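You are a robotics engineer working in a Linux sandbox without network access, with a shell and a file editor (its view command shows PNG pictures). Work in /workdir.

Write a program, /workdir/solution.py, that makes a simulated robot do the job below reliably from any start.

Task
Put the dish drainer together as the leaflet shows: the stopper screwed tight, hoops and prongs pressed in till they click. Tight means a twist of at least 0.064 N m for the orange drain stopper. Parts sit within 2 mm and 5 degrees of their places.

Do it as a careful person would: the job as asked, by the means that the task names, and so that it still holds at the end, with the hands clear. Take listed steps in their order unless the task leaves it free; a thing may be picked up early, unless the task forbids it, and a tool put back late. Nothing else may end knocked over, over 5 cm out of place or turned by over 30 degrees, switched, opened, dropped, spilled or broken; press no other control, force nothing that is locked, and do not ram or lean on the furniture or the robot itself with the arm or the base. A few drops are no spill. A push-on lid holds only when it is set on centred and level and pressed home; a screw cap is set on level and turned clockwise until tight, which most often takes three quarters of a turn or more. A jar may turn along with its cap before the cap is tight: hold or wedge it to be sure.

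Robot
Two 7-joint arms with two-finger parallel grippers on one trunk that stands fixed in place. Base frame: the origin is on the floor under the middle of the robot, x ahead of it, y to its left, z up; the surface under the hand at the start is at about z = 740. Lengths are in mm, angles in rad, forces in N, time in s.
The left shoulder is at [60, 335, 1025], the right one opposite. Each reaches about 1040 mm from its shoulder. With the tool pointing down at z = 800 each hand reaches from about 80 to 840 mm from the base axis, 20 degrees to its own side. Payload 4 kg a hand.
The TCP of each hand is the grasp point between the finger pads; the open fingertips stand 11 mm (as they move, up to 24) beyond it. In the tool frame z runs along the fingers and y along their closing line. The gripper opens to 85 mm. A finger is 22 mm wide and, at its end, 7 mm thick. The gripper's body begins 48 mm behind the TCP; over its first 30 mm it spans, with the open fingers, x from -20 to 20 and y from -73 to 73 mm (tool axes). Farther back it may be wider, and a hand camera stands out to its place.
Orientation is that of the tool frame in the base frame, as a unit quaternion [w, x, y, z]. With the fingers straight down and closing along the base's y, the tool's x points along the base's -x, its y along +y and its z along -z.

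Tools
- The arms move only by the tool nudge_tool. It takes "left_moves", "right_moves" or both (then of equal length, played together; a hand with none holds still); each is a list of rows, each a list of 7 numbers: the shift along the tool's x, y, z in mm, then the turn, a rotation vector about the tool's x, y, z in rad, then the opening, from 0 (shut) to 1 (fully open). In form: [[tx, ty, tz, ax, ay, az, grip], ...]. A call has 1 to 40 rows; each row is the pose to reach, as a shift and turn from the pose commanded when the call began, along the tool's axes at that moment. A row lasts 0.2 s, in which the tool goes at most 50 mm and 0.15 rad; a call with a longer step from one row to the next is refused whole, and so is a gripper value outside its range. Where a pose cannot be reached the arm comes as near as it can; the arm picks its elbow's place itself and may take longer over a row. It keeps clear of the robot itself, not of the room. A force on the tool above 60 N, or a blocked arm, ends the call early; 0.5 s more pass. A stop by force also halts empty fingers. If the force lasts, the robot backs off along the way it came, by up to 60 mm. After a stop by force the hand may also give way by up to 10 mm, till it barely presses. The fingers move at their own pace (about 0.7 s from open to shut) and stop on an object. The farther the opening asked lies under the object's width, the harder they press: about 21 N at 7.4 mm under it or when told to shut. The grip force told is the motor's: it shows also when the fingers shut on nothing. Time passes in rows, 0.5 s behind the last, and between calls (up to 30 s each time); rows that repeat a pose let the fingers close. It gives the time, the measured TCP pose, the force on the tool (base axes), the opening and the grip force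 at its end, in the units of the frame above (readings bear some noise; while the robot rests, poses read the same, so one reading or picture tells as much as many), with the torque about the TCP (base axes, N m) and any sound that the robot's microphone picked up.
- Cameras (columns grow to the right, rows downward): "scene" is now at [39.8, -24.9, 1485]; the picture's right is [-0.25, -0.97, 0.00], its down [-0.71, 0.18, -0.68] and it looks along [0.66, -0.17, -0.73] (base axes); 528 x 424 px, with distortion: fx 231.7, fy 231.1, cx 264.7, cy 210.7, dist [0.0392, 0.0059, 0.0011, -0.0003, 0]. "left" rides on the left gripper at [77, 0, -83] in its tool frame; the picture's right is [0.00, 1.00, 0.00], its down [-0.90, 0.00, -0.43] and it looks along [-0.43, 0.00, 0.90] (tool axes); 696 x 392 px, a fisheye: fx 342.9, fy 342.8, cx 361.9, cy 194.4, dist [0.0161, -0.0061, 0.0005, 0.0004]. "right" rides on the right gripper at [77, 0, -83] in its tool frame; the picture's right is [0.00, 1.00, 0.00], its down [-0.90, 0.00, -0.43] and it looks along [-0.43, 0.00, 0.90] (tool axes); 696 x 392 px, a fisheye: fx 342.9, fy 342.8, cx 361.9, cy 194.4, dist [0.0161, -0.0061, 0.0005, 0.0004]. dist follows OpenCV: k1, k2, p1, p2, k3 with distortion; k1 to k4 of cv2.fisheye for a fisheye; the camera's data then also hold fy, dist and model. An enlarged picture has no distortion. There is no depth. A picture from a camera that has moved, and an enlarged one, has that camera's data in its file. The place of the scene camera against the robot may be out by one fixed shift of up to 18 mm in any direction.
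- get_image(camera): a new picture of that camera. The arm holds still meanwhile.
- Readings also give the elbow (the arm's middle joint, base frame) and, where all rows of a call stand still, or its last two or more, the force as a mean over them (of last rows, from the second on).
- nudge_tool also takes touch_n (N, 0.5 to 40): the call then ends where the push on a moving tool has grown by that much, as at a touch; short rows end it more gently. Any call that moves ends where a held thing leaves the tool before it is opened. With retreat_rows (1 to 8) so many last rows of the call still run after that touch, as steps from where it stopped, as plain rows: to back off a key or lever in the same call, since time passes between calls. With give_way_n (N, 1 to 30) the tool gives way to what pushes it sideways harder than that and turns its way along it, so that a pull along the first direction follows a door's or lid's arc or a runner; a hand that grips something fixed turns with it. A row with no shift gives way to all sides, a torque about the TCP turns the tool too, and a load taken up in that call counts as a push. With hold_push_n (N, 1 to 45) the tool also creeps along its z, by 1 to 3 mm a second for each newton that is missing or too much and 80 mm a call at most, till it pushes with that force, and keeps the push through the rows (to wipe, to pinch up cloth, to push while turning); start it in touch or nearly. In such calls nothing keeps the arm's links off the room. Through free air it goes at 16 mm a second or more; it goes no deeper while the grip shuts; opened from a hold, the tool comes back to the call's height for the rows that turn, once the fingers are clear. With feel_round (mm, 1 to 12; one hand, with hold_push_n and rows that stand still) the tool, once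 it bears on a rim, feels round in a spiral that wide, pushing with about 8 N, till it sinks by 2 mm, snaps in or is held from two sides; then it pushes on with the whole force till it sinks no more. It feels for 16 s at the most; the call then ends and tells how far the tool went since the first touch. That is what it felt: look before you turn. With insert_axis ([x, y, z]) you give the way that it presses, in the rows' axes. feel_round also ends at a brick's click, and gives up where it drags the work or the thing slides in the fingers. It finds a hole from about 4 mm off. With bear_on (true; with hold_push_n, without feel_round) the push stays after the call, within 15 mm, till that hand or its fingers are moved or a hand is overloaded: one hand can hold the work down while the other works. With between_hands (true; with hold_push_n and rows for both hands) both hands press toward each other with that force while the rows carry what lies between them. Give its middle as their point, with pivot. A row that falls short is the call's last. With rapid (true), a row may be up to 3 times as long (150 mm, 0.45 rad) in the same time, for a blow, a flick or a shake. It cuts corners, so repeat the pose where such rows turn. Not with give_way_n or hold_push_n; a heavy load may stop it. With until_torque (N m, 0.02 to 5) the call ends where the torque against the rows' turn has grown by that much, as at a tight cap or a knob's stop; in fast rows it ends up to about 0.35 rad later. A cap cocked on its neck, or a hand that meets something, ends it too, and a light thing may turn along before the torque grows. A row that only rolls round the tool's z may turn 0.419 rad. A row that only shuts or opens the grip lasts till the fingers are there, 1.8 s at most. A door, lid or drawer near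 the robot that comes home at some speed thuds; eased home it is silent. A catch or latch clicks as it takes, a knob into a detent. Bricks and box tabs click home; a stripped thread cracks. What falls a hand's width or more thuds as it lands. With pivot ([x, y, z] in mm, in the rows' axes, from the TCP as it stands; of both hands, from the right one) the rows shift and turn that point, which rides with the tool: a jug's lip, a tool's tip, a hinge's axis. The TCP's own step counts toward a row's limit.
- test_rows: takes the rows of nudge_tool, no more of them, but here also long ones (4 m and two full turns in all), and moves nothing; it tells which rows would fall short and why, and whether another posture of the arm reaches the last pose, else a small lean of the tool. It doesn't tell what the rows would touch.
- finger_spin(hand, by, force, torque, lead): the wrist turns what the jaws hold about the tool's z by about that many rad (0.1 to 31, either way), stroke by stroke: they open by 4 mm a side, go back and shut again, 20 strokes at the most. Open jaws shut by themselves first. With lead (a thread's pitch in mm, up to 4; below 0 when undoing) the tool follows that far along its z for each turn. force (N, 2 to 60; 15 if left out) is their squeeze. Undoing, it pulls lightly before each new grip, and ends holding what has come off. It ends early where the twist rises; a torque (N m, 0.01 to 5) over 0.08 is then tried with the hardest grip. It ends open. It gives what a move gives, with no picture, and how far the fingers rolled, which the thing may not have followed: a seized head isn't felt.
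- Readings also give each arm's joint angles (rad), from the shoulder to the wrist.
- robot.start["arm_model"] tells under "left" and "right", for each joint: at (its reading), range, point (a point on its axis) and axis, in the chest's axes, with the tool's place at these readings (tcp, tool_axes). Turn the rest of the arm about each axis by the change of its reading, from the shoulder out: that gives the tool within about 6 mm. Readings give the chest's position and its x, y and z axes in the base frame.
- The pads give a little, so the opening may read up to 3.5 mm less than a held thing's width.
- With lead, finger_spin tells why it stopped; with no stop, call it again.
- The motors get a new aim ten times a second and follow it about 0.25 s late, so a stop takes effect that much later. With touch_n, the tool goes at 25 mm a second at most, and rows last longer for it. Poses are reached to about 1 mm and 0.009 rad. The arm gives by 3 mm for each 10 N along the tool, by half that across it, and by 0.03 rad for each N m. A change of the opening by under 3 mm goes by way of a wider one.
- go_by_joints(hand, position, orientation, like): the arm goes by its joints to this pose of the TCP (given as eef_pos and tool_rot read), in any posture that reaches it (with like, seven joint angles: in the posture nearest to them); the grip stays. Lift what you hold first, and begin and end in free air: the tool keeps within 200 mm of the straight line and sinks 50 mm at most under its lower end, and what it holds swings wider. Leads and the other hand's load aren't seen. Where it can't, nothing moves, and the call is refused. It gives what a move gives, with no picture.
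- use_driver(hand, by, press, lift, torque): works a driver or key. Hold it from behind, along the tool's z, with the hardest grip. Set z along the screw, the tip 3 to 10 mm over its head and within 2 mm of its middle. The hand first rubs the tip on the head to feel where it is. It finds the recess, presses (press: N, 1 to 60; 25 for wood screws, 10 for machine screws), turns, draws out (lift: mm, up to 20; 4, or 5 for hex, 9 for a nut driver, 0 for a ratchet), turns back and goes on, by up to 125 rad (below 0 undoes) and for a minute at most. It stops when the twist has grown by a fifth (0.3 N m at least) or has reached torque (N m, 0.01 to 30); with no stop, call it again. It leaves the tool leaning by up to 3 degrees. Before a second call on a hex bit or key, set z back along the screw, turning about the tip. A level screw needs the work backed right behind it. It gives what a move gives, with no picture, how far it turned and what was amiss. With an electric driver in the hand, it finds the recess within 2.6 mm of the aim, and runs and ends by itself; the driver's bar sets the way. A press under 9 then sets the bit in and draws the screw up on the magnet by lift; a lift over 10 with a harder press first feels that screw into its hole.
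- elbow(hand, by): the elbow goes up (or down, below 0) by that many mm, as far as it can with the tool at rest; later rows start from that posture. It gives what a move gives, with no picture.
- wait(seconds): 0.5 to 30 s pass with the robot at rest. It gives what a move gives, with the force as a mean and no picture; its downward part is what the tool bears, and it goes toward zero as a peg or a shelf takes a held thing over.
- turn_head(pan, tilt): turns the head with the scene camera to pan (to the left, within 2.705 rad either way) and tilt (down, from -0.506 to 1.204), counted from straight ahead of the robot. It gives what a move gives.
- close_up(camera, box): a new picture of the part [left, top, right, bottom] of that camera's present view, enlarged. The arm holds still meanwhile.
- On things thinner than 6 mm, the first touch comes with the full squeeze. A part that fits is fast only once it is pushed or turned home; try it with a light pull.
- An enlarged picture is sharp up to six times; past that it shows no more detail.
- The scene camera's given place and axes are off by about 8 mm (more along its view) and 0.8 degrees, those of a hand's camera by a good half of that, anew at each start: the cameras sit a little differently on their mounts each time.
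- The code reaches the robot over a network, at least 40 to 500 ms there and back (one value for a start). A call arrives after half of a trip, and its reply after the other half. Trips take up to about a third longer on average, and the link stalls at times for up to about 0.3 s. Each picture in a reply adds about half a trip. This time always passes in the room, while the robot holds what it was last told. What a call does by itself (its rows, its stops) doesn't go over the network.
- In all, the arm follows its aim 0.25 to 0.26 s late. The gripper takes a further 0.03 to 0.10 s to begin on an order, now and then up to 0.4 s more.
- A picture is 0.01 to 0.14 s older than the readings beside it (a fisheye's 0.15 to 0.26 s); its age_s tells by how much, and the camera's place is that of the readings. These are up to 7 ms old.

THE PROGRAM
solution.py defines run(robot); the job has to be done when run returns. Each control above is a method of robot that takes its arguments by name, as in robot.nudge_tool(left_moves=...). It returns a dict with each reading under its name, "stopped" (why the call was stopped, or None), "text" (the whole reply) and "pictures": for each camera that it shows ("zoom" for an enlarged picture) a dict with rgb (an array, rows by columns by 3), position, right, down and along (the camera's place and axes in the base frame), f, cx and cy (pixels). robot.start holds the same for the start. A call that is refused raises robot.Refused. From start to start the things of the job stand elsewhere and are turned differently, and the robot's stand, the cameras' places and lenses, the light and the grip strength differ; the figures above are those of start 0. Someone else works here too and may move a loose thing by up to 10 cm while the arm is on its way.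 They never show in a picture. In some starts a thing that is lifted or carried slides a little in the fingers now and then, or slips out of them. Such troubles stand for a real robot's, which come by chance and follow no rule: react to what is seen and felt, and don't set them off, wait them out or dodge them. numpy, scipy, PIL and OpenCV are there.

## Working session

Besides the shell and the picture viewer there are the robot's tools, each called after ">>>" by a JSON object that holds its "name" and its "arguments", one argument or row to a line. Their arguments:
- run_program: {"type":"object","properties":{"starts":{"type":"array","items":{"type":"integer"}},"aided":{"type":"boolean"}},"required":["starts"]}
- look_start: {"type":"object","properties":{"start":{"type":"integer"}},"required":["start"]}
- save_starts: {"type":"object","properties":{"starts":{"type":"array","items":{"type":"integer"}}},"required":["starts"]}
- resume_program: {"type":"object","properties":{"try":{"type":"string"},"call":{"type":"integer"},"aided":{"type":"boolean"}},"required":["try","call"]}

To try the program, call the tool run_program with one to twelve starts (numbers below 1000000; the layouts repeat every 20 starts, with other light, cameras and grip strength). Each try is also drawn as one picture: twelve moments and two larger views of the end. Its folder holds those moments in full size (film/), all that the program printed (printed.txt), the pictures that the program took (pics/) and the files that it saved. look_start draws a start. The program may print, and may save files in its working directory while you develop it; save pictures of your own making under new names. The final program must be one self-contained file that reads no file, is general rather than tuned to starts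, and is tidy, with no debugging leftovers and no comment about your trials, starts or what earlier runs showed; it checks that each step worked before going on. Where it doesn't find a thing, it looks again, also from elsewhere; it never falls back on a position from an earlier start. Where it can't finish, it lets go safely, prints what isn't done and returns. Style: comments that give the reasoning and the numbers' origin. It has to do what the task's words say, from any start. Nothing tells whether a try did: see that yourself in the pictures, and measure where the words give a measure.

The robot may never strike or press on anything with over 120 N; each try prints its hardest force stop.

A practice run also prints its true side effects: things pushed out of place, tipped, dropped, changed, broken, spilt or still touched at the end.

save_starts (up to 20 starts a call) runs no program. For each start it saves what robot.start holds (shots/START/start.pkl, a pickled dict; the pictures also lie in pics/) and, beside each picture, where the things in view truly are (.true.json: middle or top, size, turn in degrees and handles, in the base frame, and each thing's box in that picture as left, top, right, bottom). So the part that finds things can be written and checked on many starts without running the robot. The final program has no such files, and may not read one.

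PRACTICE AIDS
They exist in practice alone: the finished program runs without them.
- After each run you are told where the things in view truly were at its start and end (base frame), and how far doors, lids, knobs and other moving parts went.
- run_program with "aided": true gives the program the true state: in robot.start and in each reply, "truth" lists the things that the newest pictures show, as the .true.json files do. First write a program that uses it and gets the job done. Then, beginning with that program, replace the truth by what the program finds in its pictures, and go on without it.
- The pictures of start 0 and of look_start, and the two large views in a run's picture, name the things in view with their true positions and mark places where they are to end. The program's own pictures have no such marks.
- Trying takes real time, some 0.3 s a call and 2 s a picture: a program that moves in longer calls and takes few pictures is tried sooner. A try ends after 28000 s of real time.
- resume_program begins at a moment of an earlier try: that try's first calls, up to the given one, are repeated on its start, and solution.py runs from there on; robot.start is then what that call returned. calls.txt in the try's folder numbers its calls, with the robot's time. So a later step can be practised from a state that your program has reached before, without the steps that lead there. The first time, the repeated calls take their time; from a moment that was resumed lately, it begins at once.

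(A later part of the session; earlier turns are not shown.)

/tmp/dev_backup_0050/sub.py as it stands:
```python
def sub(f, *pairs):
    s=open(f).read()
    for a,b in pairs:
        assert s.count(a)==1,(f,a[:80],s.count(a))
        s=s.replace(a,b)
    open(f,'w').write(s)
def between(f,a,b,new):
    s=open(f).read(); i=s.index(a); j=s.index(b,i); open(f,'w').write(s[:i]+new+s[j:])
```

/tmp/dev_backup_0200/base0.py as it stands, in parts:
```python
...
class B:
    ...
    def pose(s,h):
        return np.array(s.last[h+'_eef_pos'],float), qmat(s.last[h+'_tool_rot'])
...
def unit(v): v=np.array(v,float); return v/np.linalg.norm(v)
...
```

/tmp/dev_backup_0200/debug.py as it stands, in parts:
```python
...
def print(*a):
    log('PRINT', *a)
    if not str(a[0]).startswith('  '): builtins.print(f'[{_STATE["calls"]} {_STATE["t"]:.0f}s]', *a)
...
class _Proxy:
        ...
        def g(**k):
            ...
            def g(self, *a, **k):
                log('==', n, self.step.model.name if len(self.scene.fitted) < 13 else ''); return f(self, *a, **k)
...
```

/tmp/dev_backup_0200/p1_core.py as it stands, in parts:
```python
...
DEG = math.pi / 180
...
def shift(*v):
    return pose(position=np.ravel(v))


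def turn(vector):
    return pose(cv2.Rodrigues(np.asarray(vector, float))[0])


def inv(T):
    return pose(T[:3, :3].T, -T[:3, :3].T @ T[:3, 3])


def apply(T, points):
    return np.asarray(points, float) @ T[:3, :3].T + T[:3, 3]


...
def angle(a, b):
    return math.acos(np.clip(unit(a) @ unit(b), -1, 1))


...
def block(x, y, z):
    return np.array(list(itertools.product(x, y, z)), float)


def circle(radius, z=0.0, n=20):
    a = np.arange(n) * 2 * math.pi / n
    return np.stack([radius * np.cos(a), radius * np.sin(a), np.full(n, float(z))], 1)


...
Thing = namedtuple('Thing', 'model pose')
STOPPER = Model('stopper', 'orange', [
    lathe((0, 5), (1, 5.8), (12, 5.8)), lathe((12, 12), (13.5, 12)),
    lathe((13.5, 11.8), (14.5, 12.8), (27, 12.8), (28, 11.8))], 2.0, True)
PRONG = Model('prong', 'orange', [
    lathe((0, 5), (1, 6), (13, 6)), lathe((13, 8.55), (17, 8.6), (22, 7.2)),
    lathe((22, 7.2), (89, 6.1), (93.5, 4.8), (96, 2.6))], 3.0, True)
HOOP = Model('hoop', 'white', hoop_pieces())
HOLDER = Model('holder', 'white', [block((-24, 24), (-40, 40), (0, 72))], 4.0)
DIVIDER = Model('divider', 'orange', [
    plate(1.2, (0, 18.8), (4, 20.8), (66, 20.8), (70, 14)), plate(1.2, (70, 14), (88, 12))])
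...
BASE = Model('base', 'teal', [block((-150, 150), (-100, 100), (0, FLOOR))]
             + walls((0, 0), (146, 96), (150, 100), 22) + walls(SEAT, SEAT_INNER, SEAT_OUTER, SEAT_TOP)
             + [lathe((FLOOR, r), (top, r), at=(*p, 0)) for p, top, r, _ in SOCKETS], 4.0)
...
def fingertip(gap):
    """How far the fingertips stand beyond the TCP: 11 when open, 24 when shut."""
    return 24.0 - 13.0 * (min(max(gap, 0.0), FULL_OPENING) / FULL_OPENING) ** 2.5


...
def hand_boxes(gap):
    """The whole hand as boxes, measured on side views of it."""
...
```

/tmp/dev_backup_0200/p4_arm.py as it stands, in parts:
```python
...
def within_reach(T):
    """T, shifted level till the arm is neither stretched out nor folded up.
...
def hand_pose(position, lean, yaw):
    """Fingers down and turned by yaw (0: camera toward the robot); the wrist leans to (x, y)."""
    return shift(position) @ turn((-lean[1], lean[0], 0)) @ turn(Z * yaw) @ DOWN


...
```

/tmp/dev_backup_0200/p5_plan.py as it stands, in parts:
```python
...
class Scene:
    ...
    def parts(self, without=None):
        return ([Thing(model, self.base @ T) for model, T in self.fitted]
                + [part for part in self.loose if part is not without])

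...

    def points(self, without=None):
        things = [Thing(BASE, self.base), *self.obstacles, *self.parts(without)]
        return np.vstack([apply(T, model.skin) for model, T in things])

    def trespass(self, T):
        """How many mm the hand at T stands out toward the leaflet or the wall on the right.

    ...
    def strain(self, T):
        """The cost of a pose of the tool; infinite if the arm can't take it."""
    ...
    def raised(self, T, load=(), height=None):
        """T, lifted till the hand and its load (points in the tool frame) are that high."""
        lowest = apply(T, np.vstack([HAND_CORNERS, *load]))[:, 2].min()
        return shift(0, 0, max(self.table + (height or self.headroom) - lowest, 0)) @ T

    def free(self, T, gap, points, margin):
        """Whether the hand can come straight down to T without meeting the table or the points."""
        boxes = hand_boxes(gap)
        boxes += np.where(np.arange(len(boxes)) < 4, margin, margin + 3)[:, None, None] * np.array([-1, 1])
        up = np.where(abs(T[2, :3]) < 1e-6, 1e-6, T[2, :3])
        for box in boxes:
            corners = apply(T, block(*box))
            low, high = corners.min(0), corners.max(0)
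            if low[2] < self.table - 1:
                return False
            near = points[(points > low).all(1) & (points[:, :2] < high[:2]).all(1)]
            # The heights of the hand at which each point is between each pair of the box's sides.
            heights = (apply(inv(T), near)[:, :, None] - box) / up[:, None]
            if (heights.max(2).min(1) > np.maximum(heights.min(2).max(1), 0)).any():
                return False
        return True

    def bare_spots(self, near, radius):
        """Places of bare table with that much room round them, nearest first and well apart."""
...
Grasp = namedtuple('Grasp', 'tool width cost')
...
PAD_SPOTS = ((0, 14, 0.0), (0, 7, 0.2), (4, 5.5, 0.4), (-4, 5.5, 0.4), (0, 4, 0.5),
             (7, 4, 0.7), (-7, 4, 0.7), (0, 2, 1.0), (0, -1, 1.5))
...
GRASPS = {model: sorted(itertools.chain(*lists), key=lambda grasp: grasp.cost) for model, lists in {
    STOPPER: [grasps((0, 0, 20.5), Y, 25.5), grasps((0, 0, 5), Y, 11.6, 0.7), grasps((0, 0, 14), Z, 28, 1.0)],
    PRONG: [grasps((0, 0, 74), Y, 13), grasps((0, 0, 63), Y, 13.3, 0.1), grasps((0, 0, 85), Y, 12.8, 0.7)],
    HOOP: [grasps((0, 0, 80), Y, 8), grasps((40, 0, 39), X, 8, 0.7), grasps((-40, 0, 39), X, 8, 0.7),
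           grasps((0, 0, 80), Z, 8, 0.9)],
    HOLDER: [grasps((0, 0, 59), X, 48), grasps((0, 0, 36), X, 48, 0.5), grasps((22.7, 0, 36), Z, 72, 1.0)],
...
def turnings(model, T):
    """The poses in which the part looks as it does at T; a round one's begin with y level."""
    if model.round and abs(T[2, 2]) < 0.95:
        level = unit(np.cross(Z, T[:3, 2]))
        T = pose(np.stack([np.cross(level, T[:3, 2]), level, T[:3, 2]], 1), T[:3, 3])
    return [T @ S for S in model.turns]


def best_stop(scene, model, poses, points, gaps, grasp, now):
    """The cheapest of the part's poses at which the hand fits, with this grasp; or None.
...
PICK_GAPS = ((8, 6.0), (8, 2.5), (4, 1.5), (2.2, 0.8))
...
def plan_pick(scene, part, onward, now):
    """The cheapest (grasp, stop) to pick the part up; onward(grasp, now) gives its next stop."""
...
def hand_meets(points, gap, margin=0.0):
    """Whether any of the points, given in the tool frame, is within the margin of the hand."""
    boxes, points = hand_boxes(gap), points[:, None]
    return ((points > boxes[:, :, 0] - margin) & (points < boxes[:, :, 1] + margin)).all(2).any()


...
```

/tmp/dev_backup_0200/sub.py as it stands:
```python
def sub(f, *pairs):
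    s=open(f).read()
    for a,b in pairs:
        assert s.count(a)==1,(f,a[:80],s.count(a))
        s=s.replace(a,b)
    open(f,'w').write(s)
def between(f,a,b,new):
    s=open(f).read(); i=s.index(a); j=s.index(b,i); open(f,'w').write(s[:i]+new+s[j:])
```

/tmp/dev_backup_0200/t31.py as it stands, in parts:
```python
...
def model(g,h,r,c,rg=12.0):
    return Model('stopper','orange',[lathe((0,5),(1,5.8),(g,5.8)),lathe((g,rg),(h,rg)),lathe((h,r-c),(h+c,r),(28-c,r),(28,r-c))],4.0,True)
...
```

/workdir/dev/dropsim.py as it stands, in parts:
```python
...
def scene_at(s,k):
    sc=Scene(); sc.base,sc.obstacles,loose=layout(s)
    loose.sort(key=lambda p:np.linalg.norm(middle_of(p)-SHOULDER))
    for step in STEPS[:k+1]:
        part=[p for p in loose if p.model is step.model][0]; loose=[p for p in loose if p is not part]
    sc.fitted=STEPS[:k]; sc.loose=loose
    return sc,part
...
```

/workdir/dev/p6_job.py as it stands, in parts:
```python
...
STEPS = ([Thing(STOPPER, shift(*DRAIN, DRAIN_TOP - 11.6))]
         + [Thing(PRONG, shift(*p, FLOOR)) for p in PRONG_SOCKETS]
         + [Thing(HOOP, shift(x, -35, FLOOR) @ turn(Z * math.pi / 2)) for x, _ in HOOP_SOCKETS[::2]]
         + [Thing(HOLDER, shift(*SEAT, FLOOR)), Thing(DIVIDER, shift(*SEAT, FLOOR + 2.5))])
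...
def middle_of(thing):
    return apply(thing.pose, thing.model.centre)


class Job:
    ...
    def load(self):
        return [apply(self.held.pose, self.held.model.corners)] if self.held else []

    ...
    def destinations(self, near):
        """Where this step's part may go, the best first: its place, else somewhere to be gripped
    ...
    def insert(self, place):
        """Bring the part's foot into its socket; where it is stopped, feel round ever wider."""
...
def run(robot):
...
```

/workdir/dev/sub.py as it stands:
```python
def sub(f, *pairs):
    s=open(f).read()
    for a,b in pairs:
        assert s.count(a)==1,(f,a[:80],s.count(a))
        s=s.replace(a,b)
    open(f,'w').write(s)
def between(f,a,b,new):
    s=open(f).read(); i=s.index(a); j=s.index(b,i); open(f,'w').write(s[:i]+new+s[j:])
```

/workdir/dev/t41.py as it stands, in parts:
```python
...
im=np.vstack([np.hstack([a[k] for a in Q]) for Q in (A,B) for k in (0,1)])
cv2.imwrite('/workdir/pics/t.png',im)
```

```bash
cd /workdir/dev && cat > t52.py <<'EOF'
"""share of dropped parts that the planner can grip: t52.py HALF(0/1) [model]"""
from dropsim import *
class FakePlan:
    wood=None
    def at(s,im,g): return ((g[...,0]>250)&(g[...,0]<700)&(g[...,1]>-720))*1.0
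def where(sc,part):
    c=middle_of(part)
    if (np.abs(apply(inv(sc.base),c)[:2])<(150,100)).all(): return 'base'
    if (np.abs(apply(inv(sc.obstacles[0].pose),c)[:2])<(130,95)).all(): return 'hoopboard'
    if (np.abs(apply(inv(sc.obstacles[1].pose),c)[:2])<(80,95)).all(): return 'fitboard'
    return 'table'
def job_for(s,k,T):
    sc,part=scene_at(s,k); part=Thing(part.model,T); sc.loose.append(part); sc.plan=FakePlan()
    job=Job.__new__(Job); job.scene=sc
    return job,sc,part
NOW=hand_pose((450,-200,950),(0,0),-1.5)
if __name__=='__main__':
  D=pickle.load(open('drops.pkl','rb')); half=int(sys.argv[1]); out={}
  for i,(s,k,T) in enumerate(D):
    if i%2!=half or (sys.argv[2:] and STEPS[k].model.name not in sys.argv[2:]): continue
    job,sc,part=job_for(s,k,T); t=time.process_time(); res=None
    for n,onward in enumerate(job.destinations(part)):
        p=plan_pick(sc,part,onward,NOW)
        if p: res=(n,p[0].cost,p[1].cost); break
    out[i]=(part.model.name,where(sc,part),round(angle(T[:3,2],Z)/DEG),res,time.process_time()-t)
    pickle.dump(out,open(f'/tmp/g{half}.pkl','wb'))
EOF
cat > t53.py <<'EOF'
import pickle,collections,numpy as np
G={**pickle.load(open('/tmp/g0.pkl','rb')),**pickle.load(open('/tmp/g1.pkl','rb'))}
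C=collections.defaultdict(list)
for i,(m,w,t,res,dt) in G.items(): C[m,w,'up' if t<25 else 'flat' if 80<t<100 else 'lean'].append((res,i,dt))
for k in sorted(C): v=C[k]; print(*k,len(v),'ok',sum(r is not None for r,_,_ in v),'cost>1.5:',sum(r is not None and r[1]>1.5 for r,_,_ in v),'t %.1f'%np.mean([d for _,_,d in v]),[i for r,i,_ in v if r is None][:8])
EOF
export OMP_NUM_THREADS=1 OPENBLAS_NUM_THREADS=1; (timeout 570 python3 t52.py 0 &); timeout 570 python3 t52.py 1; sleep 3; python3 t53.py
```

```text
divider base flat 5 ok 1 cost>1.5: 1 t 1.4 [68, 31, 67, 69]
divider base lean 5 ok 0 cost>1.5: 0 t 2.2 [32, 34, 135, 171, 173]
divider base up 1 ok 1 cost>1.5: 0 t 0.3 []
divider fitboard up 3 ok 3 cost>1.5: 0 t 0.4 []
divider table flat 4 ok 2 cost>1.5: 1 t 1.2 [66, 65]
divider table lean 3 ok 2 cost>1.5: 1 t 1.6 [30]
divider table up 1 ok 1 cost>1.5: 0 t 0.4 []
holder base flat 5 ok 4 cost>1.5: 2 t 5.5 [99]
holder base lean 1 ok 1 cost>1.5: 1 t 3.6 []
holder base up 3 ok 2 cost>1.5: 0 t 1.5 [60]
holder fitboard up 4 ok 4 cost>1.5: 0 t 0.2 []
holder table flat 5 ok 4 cost>1.5: 1 t 7.9 [64]
holder table lean 2 ok 1 cost>1.5: 0 t 6.1 [169]
holder table up 3 ok 3 cost>1.5: 0 t 0.9 []
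hoop base flat 15 ok 8 cost>1.5: 5 t 3.1 [18, 20, 128, 19, 23, 53, 123]
hoop base lean 14 ok 12 cost>1.5: 7 t 5.8 [13, 157]
hoop base up 6 ok 6 cost>1.5: 0 t 2.2 []
hoop hoopboard flat 6 ok 5 cost>1.5: 5 t 3.0 [87]
hoop hoopboard lean 3 ok 2 cost>1.5: 2 t 2.6 [159]
hoop table flat 9 ok 8 cost>1.5: 6 t 4.6 [24]
hoop table lean 5 ok 5 cost>1.5: 3 t 4.1 []
hoop table up 1 ok 1 cost>1.5: 0 t 0.1 []
prong base flat 8 ok 8 cost>1.5: 2 t 6.4 []
prong base lean 6 ok 6 cost>1.5: 1 t 10.6 []
prong base up 1 ok 1 cost>1.5: 0 t 0.1 []
prong hoopboard flat 7 ok 4 cost>1.5: 2 t 6.5 [46, 80, 150]
prong hoopboard lean 1 ok 1 cost>1.5: 0 t 9.2 []
prong hoopboard up 2 ok 2 cost>1.5: 0 t 0.3 []
prong table flat 11 ok 11 cost>1.5: 0 t 6.2 []
prong table lean 4 ok 4 cost>1.5: 0 t 12.6 []
stopper base flat 11 ok 11 cost>1.5: 0 t 15.8 []
stopper base lean 10 ok 10 cost>1.5: 8 t 22.6 []
stopper base up 2 ok 2 cost>1.5: 0 t 2.8 []
stopper table flat 4 ok 4 cost>1.5: 0 t 17.3 []
stopper table lean 1 ok 1 cost>1.5: 0 t 10.4 []
```

```bash
cd /workdir/dev && cat > t54.py <<'EOF'
from t52 import *
D=pickle.load(open('drops.pkl','rb'))
def sketch(sc,part,size=300,scale=1.1,tool=None,gap=20):
    im=np.full((size,size,3),(150,190,220),np.uint8); c=middle_of(part)[:2]
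    col={'base':(140,140,0),'hoop':(255,255,255),'holder':(230,230,230),'prong':(0,120,255),'divider':(0,120,255),'stopper':(0,120,255)}
    P=[(apply(T,p),(0,0,220) if T is part.pose else col.get(m.name,(90,130,170))) for m,T in [Thing(BASE,sc.base),*sc.obstacles,*sc.parts()] for p in m.pieces]
    if tool is not None: P+=[(apply(tool,block(*b)),(60,60,60)) for b in hand_boxes(gap)[:2]]
    for p,k in sorted(P,key=lambda a:a[0][:,2].max()):
        uv=((c-p[:,:2])[:,::-1]*scale+size/2).astype(np.int32); h=cv2.convexHull(uv)
        cv2.fillConvexPoly(im,h,k); cv2.polylines(im,[h],True,(40,40,40),1)
    return im
if __name__=='__main__':
  ims=[]
  for i in map(int,sys.argv[1:]):
    job,sc,part=job_for(*D[i]); im=sketch(sc,part); c=middle_of(part); z=apply(part.pose,part.model.corners)[:,2]-740
    cv2.putText(im,f'{i} ({c[0]:.0f},{c[1]:.0f}) z{z.min():.0f}-{z.max():.0f}',(3,14),0,0.45,(0,0,0),1); ims.append(im)
  while len(ims)%5: ims.append(ims[0]*0)
  cv2.imwrite('/workdir/pics/t.png',np.vstack([np.hstack(ims[k:k+5]) for k in range(0,len(ims),5)]))
EOF
python3 t54.py 68 31 67 69 32 34 135 66 65 30 99 60 64 169 18 20 128 19 23 53 13 87 24 46 80
cat > /tmp/prof.py <<'EOF'
import sys; sys.path.insert(0,'/workdir/dev')
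from t52 import *
import cProfile,pstats
D=pickle.load(open('drops.pkl','rb'))
job,sc,part=job_for(*D[46])
def f():
    for o in job.destinations(part): plan_pick(sc,part,o,NOW)
cProfile.run('f()','/tmp/p.out'); pstats.Stats('/tmp/p.out').sort_stats('cumtime').print_stats(12)
EOF
python3 /tmp/prof.py | tail -18 | cut -c1-130
```

```text
   Ordered by: cumulative time
   List reduced from 106 to 12 due to restriction <12>

   ncalls  tottime  percall  cumtime  percall filename:lineno(function)
        1    0.000    0.000    4.418    4.418 {built-in method builtins.exec}
        1    0.000    0.000    4.418    4.418 <string>:1(<module>)
        1    0.000    0.000    4.418    4.418 /tmp/prof.py:6(f)
        2    0.005    0.002    4.418    2.209 <string>:1259(plan_pick)
     1182    0.064    0.000    4.033    0.003 <string>:1226(best_stop)
     2438    1.064    0.000    3.168    0.001 <string>:1153(free)
    53928    2.167    0.000    2.167    0.000 {method 'reduce' of 'numpy.ufunc' objects}
     6072    0.004    0.000    2.011    0.000 {method 'all' of 'numpy.ndarray' objects}
     4644    0.024    0.000    0.607    0.000 <string>:1139(strain)
     4644    0.063    0.000    0.433    0.000 <string>:892(joints_for)
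     1296    0.195    0.000    0.358    0.000 <string>:1276(hand_meets)
```

View /workdir/pics/t.png

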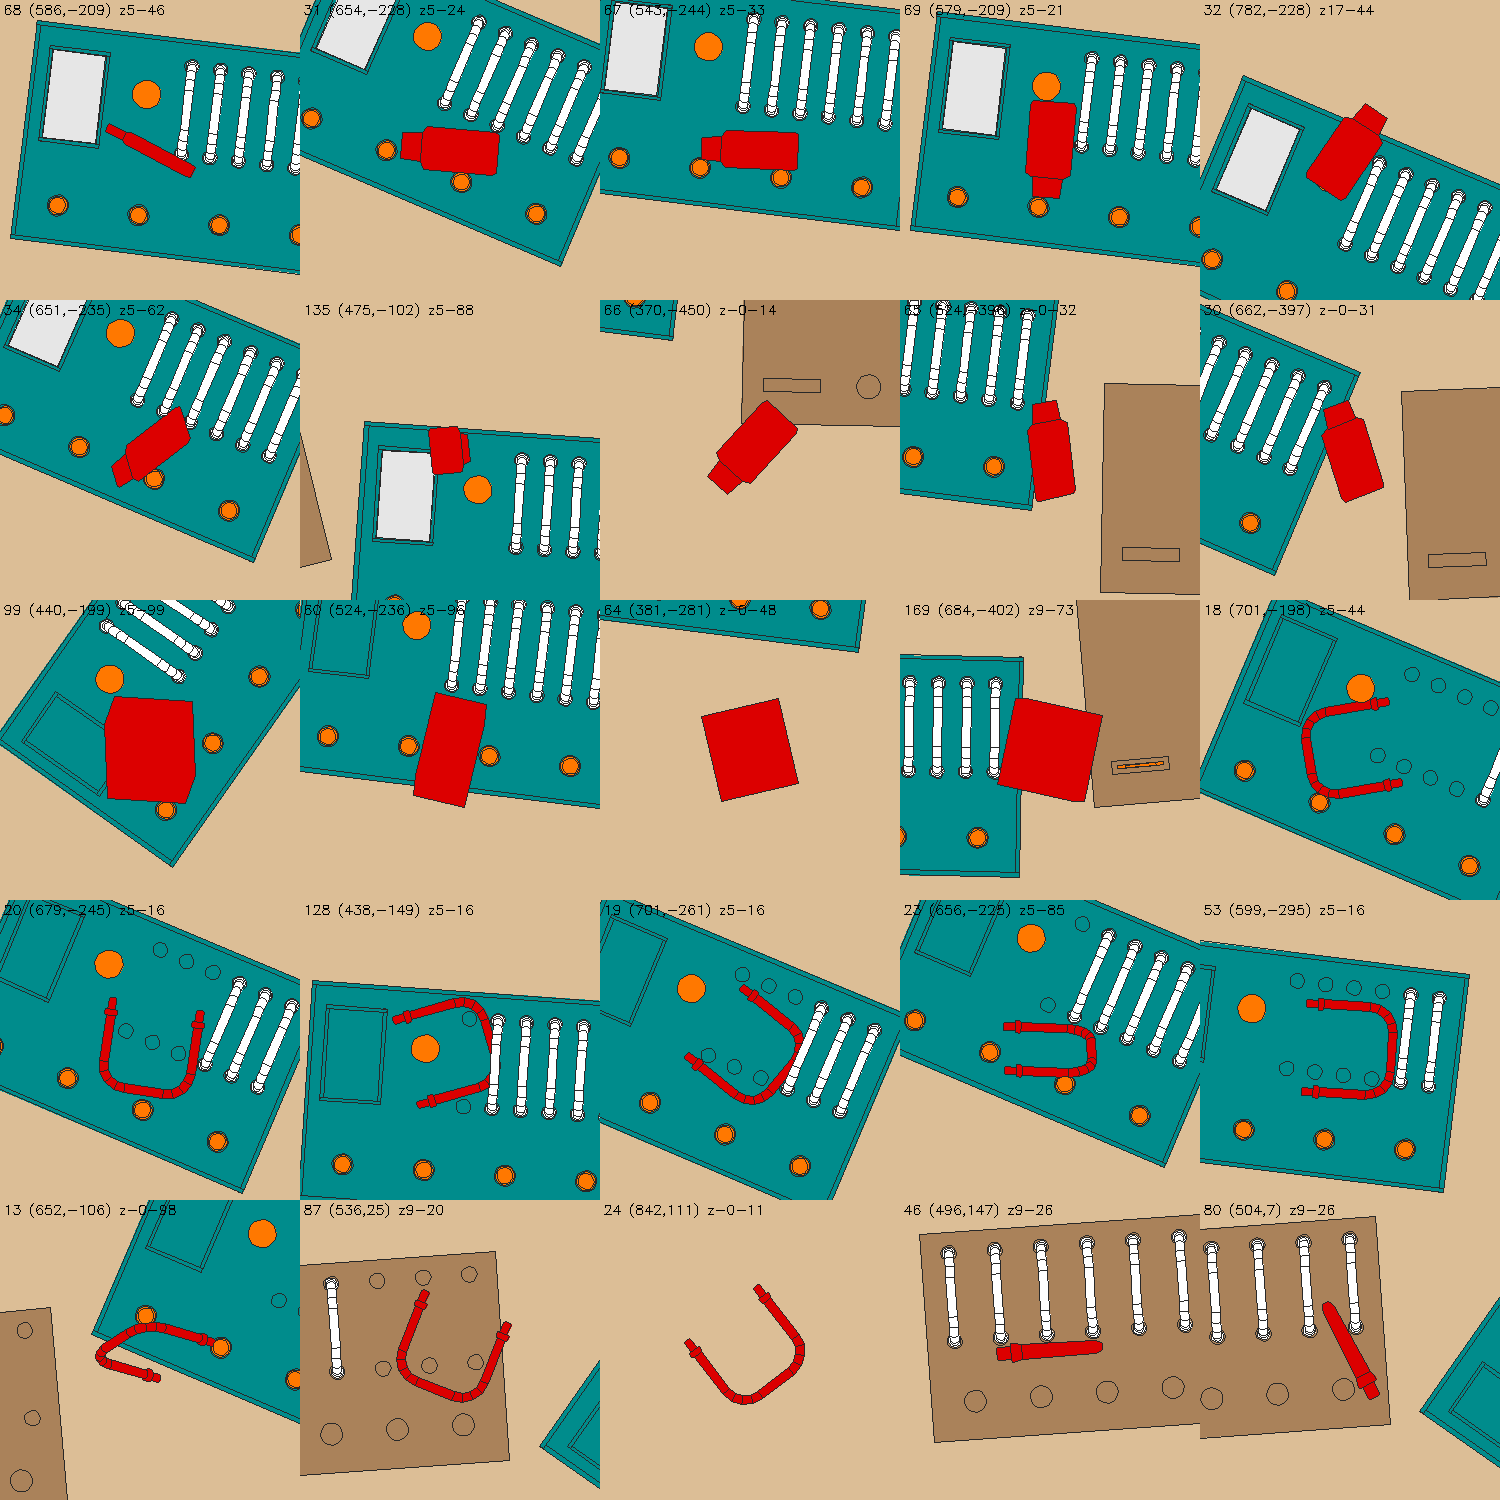

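```bash
cd /workdir/dev
python3 - <<'EOF'
from sub import *
sub('p5_plan.py',
('''        up = np.where(abs(T[2, :3]) < 1e-6, 1e-6, T[2, :3])
        for box in boxes:
            corners = apply(T, block(*box))
            low, high = corners.min(0), corners.max(0)
            if low[2] < self.table - 1:
                return False
            near = points[(points > low).all(1) & (points[:, :2] < high[:2]).all(1)]
''','''        up = np.where(abs(T[2, :3]) < 1e-6, 1e-6, T[2, :3])
        middles, spans = apply(T, boxes.mean(2)), np.ptp(boxes, axis=2) / 2 @ abs(T[:3, :3].T)
        if (middles - spans)[:, 2].min() < self.table - 1:
            return False
        for box, low, high in zip(boxes, middles - spans, middles + spans):
            near = points[slice(*np.searchsorted(points[:, 0], (low[0], high[0])))]
            near = near[(near[:, 1] > low[1]) & (near[:, 1] < high[1]) & (near[:, 2] > low[2])]
'''),
('''    def points(self, without=None):
        things = [Thing(BASE, self.base), *self.obstacles, *self.parts(without)]
        return np.vstack([apply(T, model.skin) for model, T in things])
''','''    def points(self, without=None):
        """Points all over the things, in the order of their x."""
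        things = [Thing(BASE, self.base), *self.obstacles, *self.parts(without)]
        points = np.vstack([apply(T, model.skin) for model, T in things])
        return np.asfortranarray(points[np.argsort(points[:, 0])])
'''))
EOF
cat > t55.py <<'EOF'
from t54 import *
def wire(*pts): return pts
HOOPH=[((s*40,0,z),Z,w) for s in (-1,1) for z,w in ((5,7),(27,8),(39,8),(51,8))]+[((x,0,80),X,8) for x in (-12,0,12)]
HOOPH+=[((s*(18+22*math.cos(a)),0,58+22*math.sin(a)),np.array([-s*math.sin(a),0,math.cos(a)]),10) for s in (-1,1) for a in (0.3,0.8,1.3)]
HANDLES={HOOP:HOOPH,PRONG:[((0,0,z),Z,w) for z,w in ((2,12),(16,17),(34,14),(48,13.6),(63,13.3),(77,13),(90,12))],
 STOPPER:[],
 DIVIDER:[((0,0,z),X,w,1) for z,w in ((6,41.6),(20,41.6),(34,41.6),(48,41.6),(62,41.6),(83,27))]+[((x,0,z),Y,2.4,1) for x in (-19,19) for z in (8,34,58)]+[((0,0,z),Y,2.4,1) for z in (2,86)],
 HOLDER:[((0,y,z),X,48,1) for y in (-28,0,28) for z in (12,36,60)]+[((x,y,36),Z,72,1) for x in (-20,20) for y in (-28,0,28)]+[((s*22.7,y,70),X,2.5,1) for s in (-1,1) for y in (-24,0,24)]+[((0,s*38.7,70),Y,2.5,1) for s in (-1,1)]}
def fishing(part,skews=(0,)):
    model,P=part; out=[]
    for point,way,width,*flat in HANDLES[model]:
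        way=P[:3,:3]@way
        if flat: closings=[(way,0)]
        elif abs(way[2])>0.9: closings=[(unit(np.cross(way,c)),0) for c in circle(1,n=12)[:6]]
        else: closings=[(apply(turn(way*a),unit(np.cross(Z,way))),abs(a)) for a in (0,0.35,-0.35)]
        for (c,extra),flip,skew in itertools.product(closings,(1,-1),skews):
            if abs(c[2])>0.65: continue
            c=apply(turn(Z*skew),c*flip); x=unit(np.cross(c,-Z)); F=pose(np.stack([x,c,np.cross(x,c)],1),apply(P,point))
            w=width/math.cos(skew)+22*abs(math.tan(skew))
            for tilt in np.arange(-45,46,15)*DEG:
                for across,depth,e in PAD_SPOTS[:-1]:
                    out.append(Grasp(inv(P)@F@turn(Y*tilt)@shift(-across,0,depth-fingertip(w)),w,extra+e+0.5*abs(tilt)+3*abs(skew)))
    return sorted(out,key=lambda g:g.cost)
def fish(sc,part,skews=(0,)):
    pts=sc.points(without=part)
    for g in fishing(part,skews):
        T=part.pose@g.tool
        if not sc.free(T,g.width+4.4,pts,0.8): continue
        if part.model is not HOLDER and hand_meets(apply(inv(g.tool),part.model.skin),g.width+4): continue
        if sc.strain(T)<math.inf and sc.free(T,g.width,pts,0.8): return g
if __name__=='__main__':
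    G={**pickle.load(open('/tmp/g0.pkl','rb')),**pickle.load(open('/tmp/g1.pkl','rb'))}
    for i,(m,w,t,res,dt) in sorted(G.items(),key=lambda a:(a[1][0],a[0])):
        if res: continue
        job,sc,part=job_for(*D[i]); t0=time.process_time(); g=fish(sc,part); t1=time.process_time()-t0
        g2=g or fish(sc,part,(0.3,-0.3))
        print(i,m,w,g and (round(g.cost,2),g.width),'%.1fs'%t1,'' if g else ('skew',g2 and round(g2.cost,2)))
EOF
export OMP_NUM_THREADS=1 OPENBLAS_NUM_THREADS=1; python3 /tmp/prof.py | grep "plan_pick\|(free"; python3 t55.py
```

```text
        2    0.003    0.002    1.396    0.698 <string>:1261(plan_pick)
     2438    0.095    0.000    0.295    0.000 <string>:1155(free)
30 divider table (np.float64(1.0), 41.6) 0.1s 
31 divider base None 0.0s ('skew', None)
32 divider base None 0.1s ('skew', None)
34 divider base None 0.1s ('skew', None)
65 divider table (np.float64(0.4), 41.6) 0.0s 
66 divider table (np.float64(0.5), 41.6) 0.0s 
67 divider base None 0.0s ('skew', None)
68 divider base (np.float64(0.13), 2.4) 0.0s 
69 divider base (np.float64(0.4), 41.6) 0.0s 
135 divider base (np.float64(0.0), 2.4) 0.0s 
171 divider base (np.float64(0.13), 41.6) 0.0s 
173 divider base (np.float64(0.0), 2.4) 0.0s 
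60 holder base (np.float64(0.0), 48.0) 0.0s 
64 holder table (np.float64(0.0), 72.0) 0.0s 
99 holder base (np.float64(0.0), 2.5) 0.0s 
169 holder table (np.float64(0.0), 2.5) 0.0s 
13 hoop base (np.float64(0.0), 8.0) 0.1s 
18 hoop base (np.float64(0.4), 8.0) 0.2s 
19 hoop base None 0.4s ('skew', None)
20 hoop base (np.float64(0.7), 7.0) 0.2s 
23 hoop base (np.float64(0.0), 8.0) 0.1s 
24 hoop table (np.float64(1.09), 7.0) 0.3s 
53 hoop base None 0.4s ('skew', None)
87 hoop hoopboard (np.float64(0.5), 8.0) 0.1s 
123 hoop base None 0.4s ('skew', np.float64(1.4))
128 hoop base (np.float64(0.7), 8.0) 0.2s 
157 hoop base (np.float64(0.2), 8.0) 0.1s 
159 hoop hoopboard (np.float64(0.55), 8.0) 0.2s 
46 prong hoopboard None 0.3s ('skew', None)
80 prong hoopboard (np.float64(0.4), 12.0) 0.1s 
150 prong hoopboard None 0.3s ('skew', None)
```

```bash
cd /workdir/dev && cat > t56.py <<'EOF'
from t55 import *
def poke(sc,part,n=3000):
    rng=np.random.default_rng(0); pts=sc.points(without=part); own=apply(part.pose,part.model.skin); best=None
    for k in range(n):
        p=rng.choice(own); top=own[np.linalg.norm(own[:,:2]-p[:2],axis=1)<3][:,2].max(); p=np.r_[p[:2],top]
        T=hand_pose(p,rng.normal(0,0.35,2),rng.uniform(0,6.3))
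        tip=apply(T,block((-11,11),(-7,7),(24,))); c=tip[np.argsort(tip[:,2])[:2]].mean(0)
        T=shift(p-c)@T
        if sc.free(T,0,pts,0.8) and sc.strain(T)<math.inf:
            for a in circle(1,n=12):
                if all(sc.free(shift(a*d)@T,0,pts,0.8) for d in (10,20)): return k
    return None
if __name__=='__main__':
  half=int(sys.argv[1]); out={}
  for i,(s,k,T) in enumerate(D):
    if i%2!=half or STEPS[k].model is STOPPER: continue
    job,sc,part=job_for(s,k,T); t=time.process_time(); res=None
    for n,onward in enumerate(job.destinations(part)):
        p=plan_pick(sc,part,onward,NOW)
        if p: res='plan'; break
    if not res and fish(sc,part): res='fish'
    if not res and fish(sc,part,(0.3,-0.3)): res='skew'
    if res in (None,'skew') and poke(sc,part) is not None: res='poke' if res is None else 'skew/poke'
    out[i]=(part.model.name,where(sc,part),res)
    pickle.dump(out,open(f'/tmp/k{half}.pkl','wb'))
EOF
cat > t57.py <<'EOF'
import pickle,collections
G={**pickle.load(open('/tmp/k0.pkl','rb')),**pickle.load(open('/tmp/k1.pkl','rb'))}
C=collections.defaultdict(list)
for i,(m,w,res) in G.items(): C[m,w].append((res,i))
for k in sorted(C): print(*k,dict(collections.Counter(r for r,_ in C[k])),[i for r,i in C[k] if r not in('plan','fish')][:12])
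print(len(G))
EOF
export OMP_NUM_THREADS=1 OPENBLAS_NUM_THREADS=1; (timeout 570 python3 t56.py 0 &); timeout 570 python3 t56.py 1; sleep 3; python3 t57.py
```

```text
divider base {'poke': 8, 'fish': 11, 'plan': 9, 'skew/poke': 1, None: 1} [32, 34, 208, 346, 486, 31, 67, 275, 485, 627]
divider fitboard {'plan': 8, 'poke': 2} [174, 592]
divider table {'fish': 10, 'plan': 40, 'poke': 10} [172, 244, 418, 450, 454, 488, 628, 451, 555, 559]
holder base {'fish': 4, 'plan': 29} []
holder fitboard {'plan': 15} []
holder table {'plan': 44, 'fish': 8} []
hoop base {'plan': 83, 'fish': 17, 'poke': 2, 'skew/poke': 1} [19, 53, 123]
hoop hoopboard {'plan': 63, 'fish': 4} []
hoop table {'plan': 62, 'fish': 7, 'skew/poke': 1} [264]
prong base {'plan': 56, 'fish': 5, 'poke': 3} [566, 606, 427]
prong hoopboard {'plan': 31, 'poke': 4, 'fish': 6, 'skew/poke': 4} [46, 150, 460, 534, 570, 359, 465, 499]
prong table {'plan': 46, 'fish': 5} []
600
```

```bash
cd /workdir/dev && cat > t58.py <<'EOF'
from t54 import *
G={**pickle.load(open('/tmp/k0.pkl','rb')),**pickle.load(open('/tmp/k1.pkl','rb'))}
ids=[i for i,(m,w,r) in sorted(G.items()) if m=='holder' and w=='table' and r=='fish']; print(ids)
for i in ids[:4]:
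    job,sc,part=job_for(*D[i]); pts=sc.points(without=part)
    print(i,np.round(middle_of(part)),np.round(part.pose[2,:3],2),'spots',sc.bare_spots(middle_of(part),HOLDER.radius+45))
    ok=[(g,best_stop(sc,HOLDER,turnings(*part),pts,PICK_GAPS,g,NOW)) for g in GRASPS[HOLDER]]
    ok=[(g,s) for g,s in ok if s]; print('  picks',len(ok),'not self-colliding',sum(not hand_meets(apply(inv(g.tool),HOLDER.skin),g.width+4) for g,s in ok))
    for g,s in ok[:2]:
        p=apply(inv(g.tool),HOLDER.skin); B=hand_boxes(g.width+4); hit=((p[:,None]>B[:,:,0])&(p[:,None]<B[:,:,1])).all(2); print('   ',g.width,g.cost,hit.sum(0))
EOF
python3 t58.py
```

```text
[64, 168, 169, 376, 518, 550, 551, 554]
64 [ 381. -281.  764.] [1. 0. 0.] spots [array([ 356., -144.])]
  picks 0 not self-colliding 0
168 [ 677. -418.  770.] [ 0.99 -0.03  0.15] spots [array([ 524., -474.]), array([ 530., -564.]), array([ 464., -402.])]
  picks 0 not self-colliding 0
169 [ 684. -402.  781.] [ 0.98  0.04 -0.2 ] spots [array([ 524., -474.]), array([ 464., -402.]), array([ 530., -564.])]
  picks 0 not self-colliding 0
376 [ 300. -440.  769.] [ 0.99  0.13 -0.  ] spots [array([ 578., -492.]), array([ 590., -582.]), array([596., 108.])]
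  picks 0 not self-colliding 0
```

```bash
cd /workdir/dev && cat > t58.py <<'EOF'
from t54 import *
job,sc,part=job_for(*D[64]); pts=sc.points(without=part)
for g in [g for g in GRASPS[HOLDER] if g.width==72 and g.cost<1.6]:
  for P in turnings(*part):
    T=P@g.tool
    if T[2,2]<-0.95: print(np.round(g.cost,2),np.round(T[:3,3]),np.round(T[2,:3],2),sc.strain(T),sc.free(T,72,pts,1.0),sc.free(T,76.4,pts,.8), np.linalg.norm(within_reach(sc.raised(T))-sc.raised(T)))
EOF
python3 t58.py | head -8
```

```text
1.0 [ 381. -281.  743.] [-0.  0. -1.] inf False False 0.0
1.13 [ 380. -281.  743.] [-0.26  0.   -0.97] inf False False 40.203238112480115
1.13 [ 381. -281.  743.] [ 0.26  0.   -0.97] inf False False 0.0
1.2 [ 381. -281.  750.] [-0.  0. -1.] inf False False 0.0
1.33 [ 378. -282.  749.] [-0.26  0.   -0.97] inf False False 42.00790005542035
1.33 [ 383. -281.  749.] [ 0.26  0.   -0.97] inf False False 0.0
1.4 [ 384. -280.  751.] [-0.  0. -1.] inf False False 0.0
1.4 [ 377. -282.  751.] [-0.  0. -1.] inf False False 0.0
```

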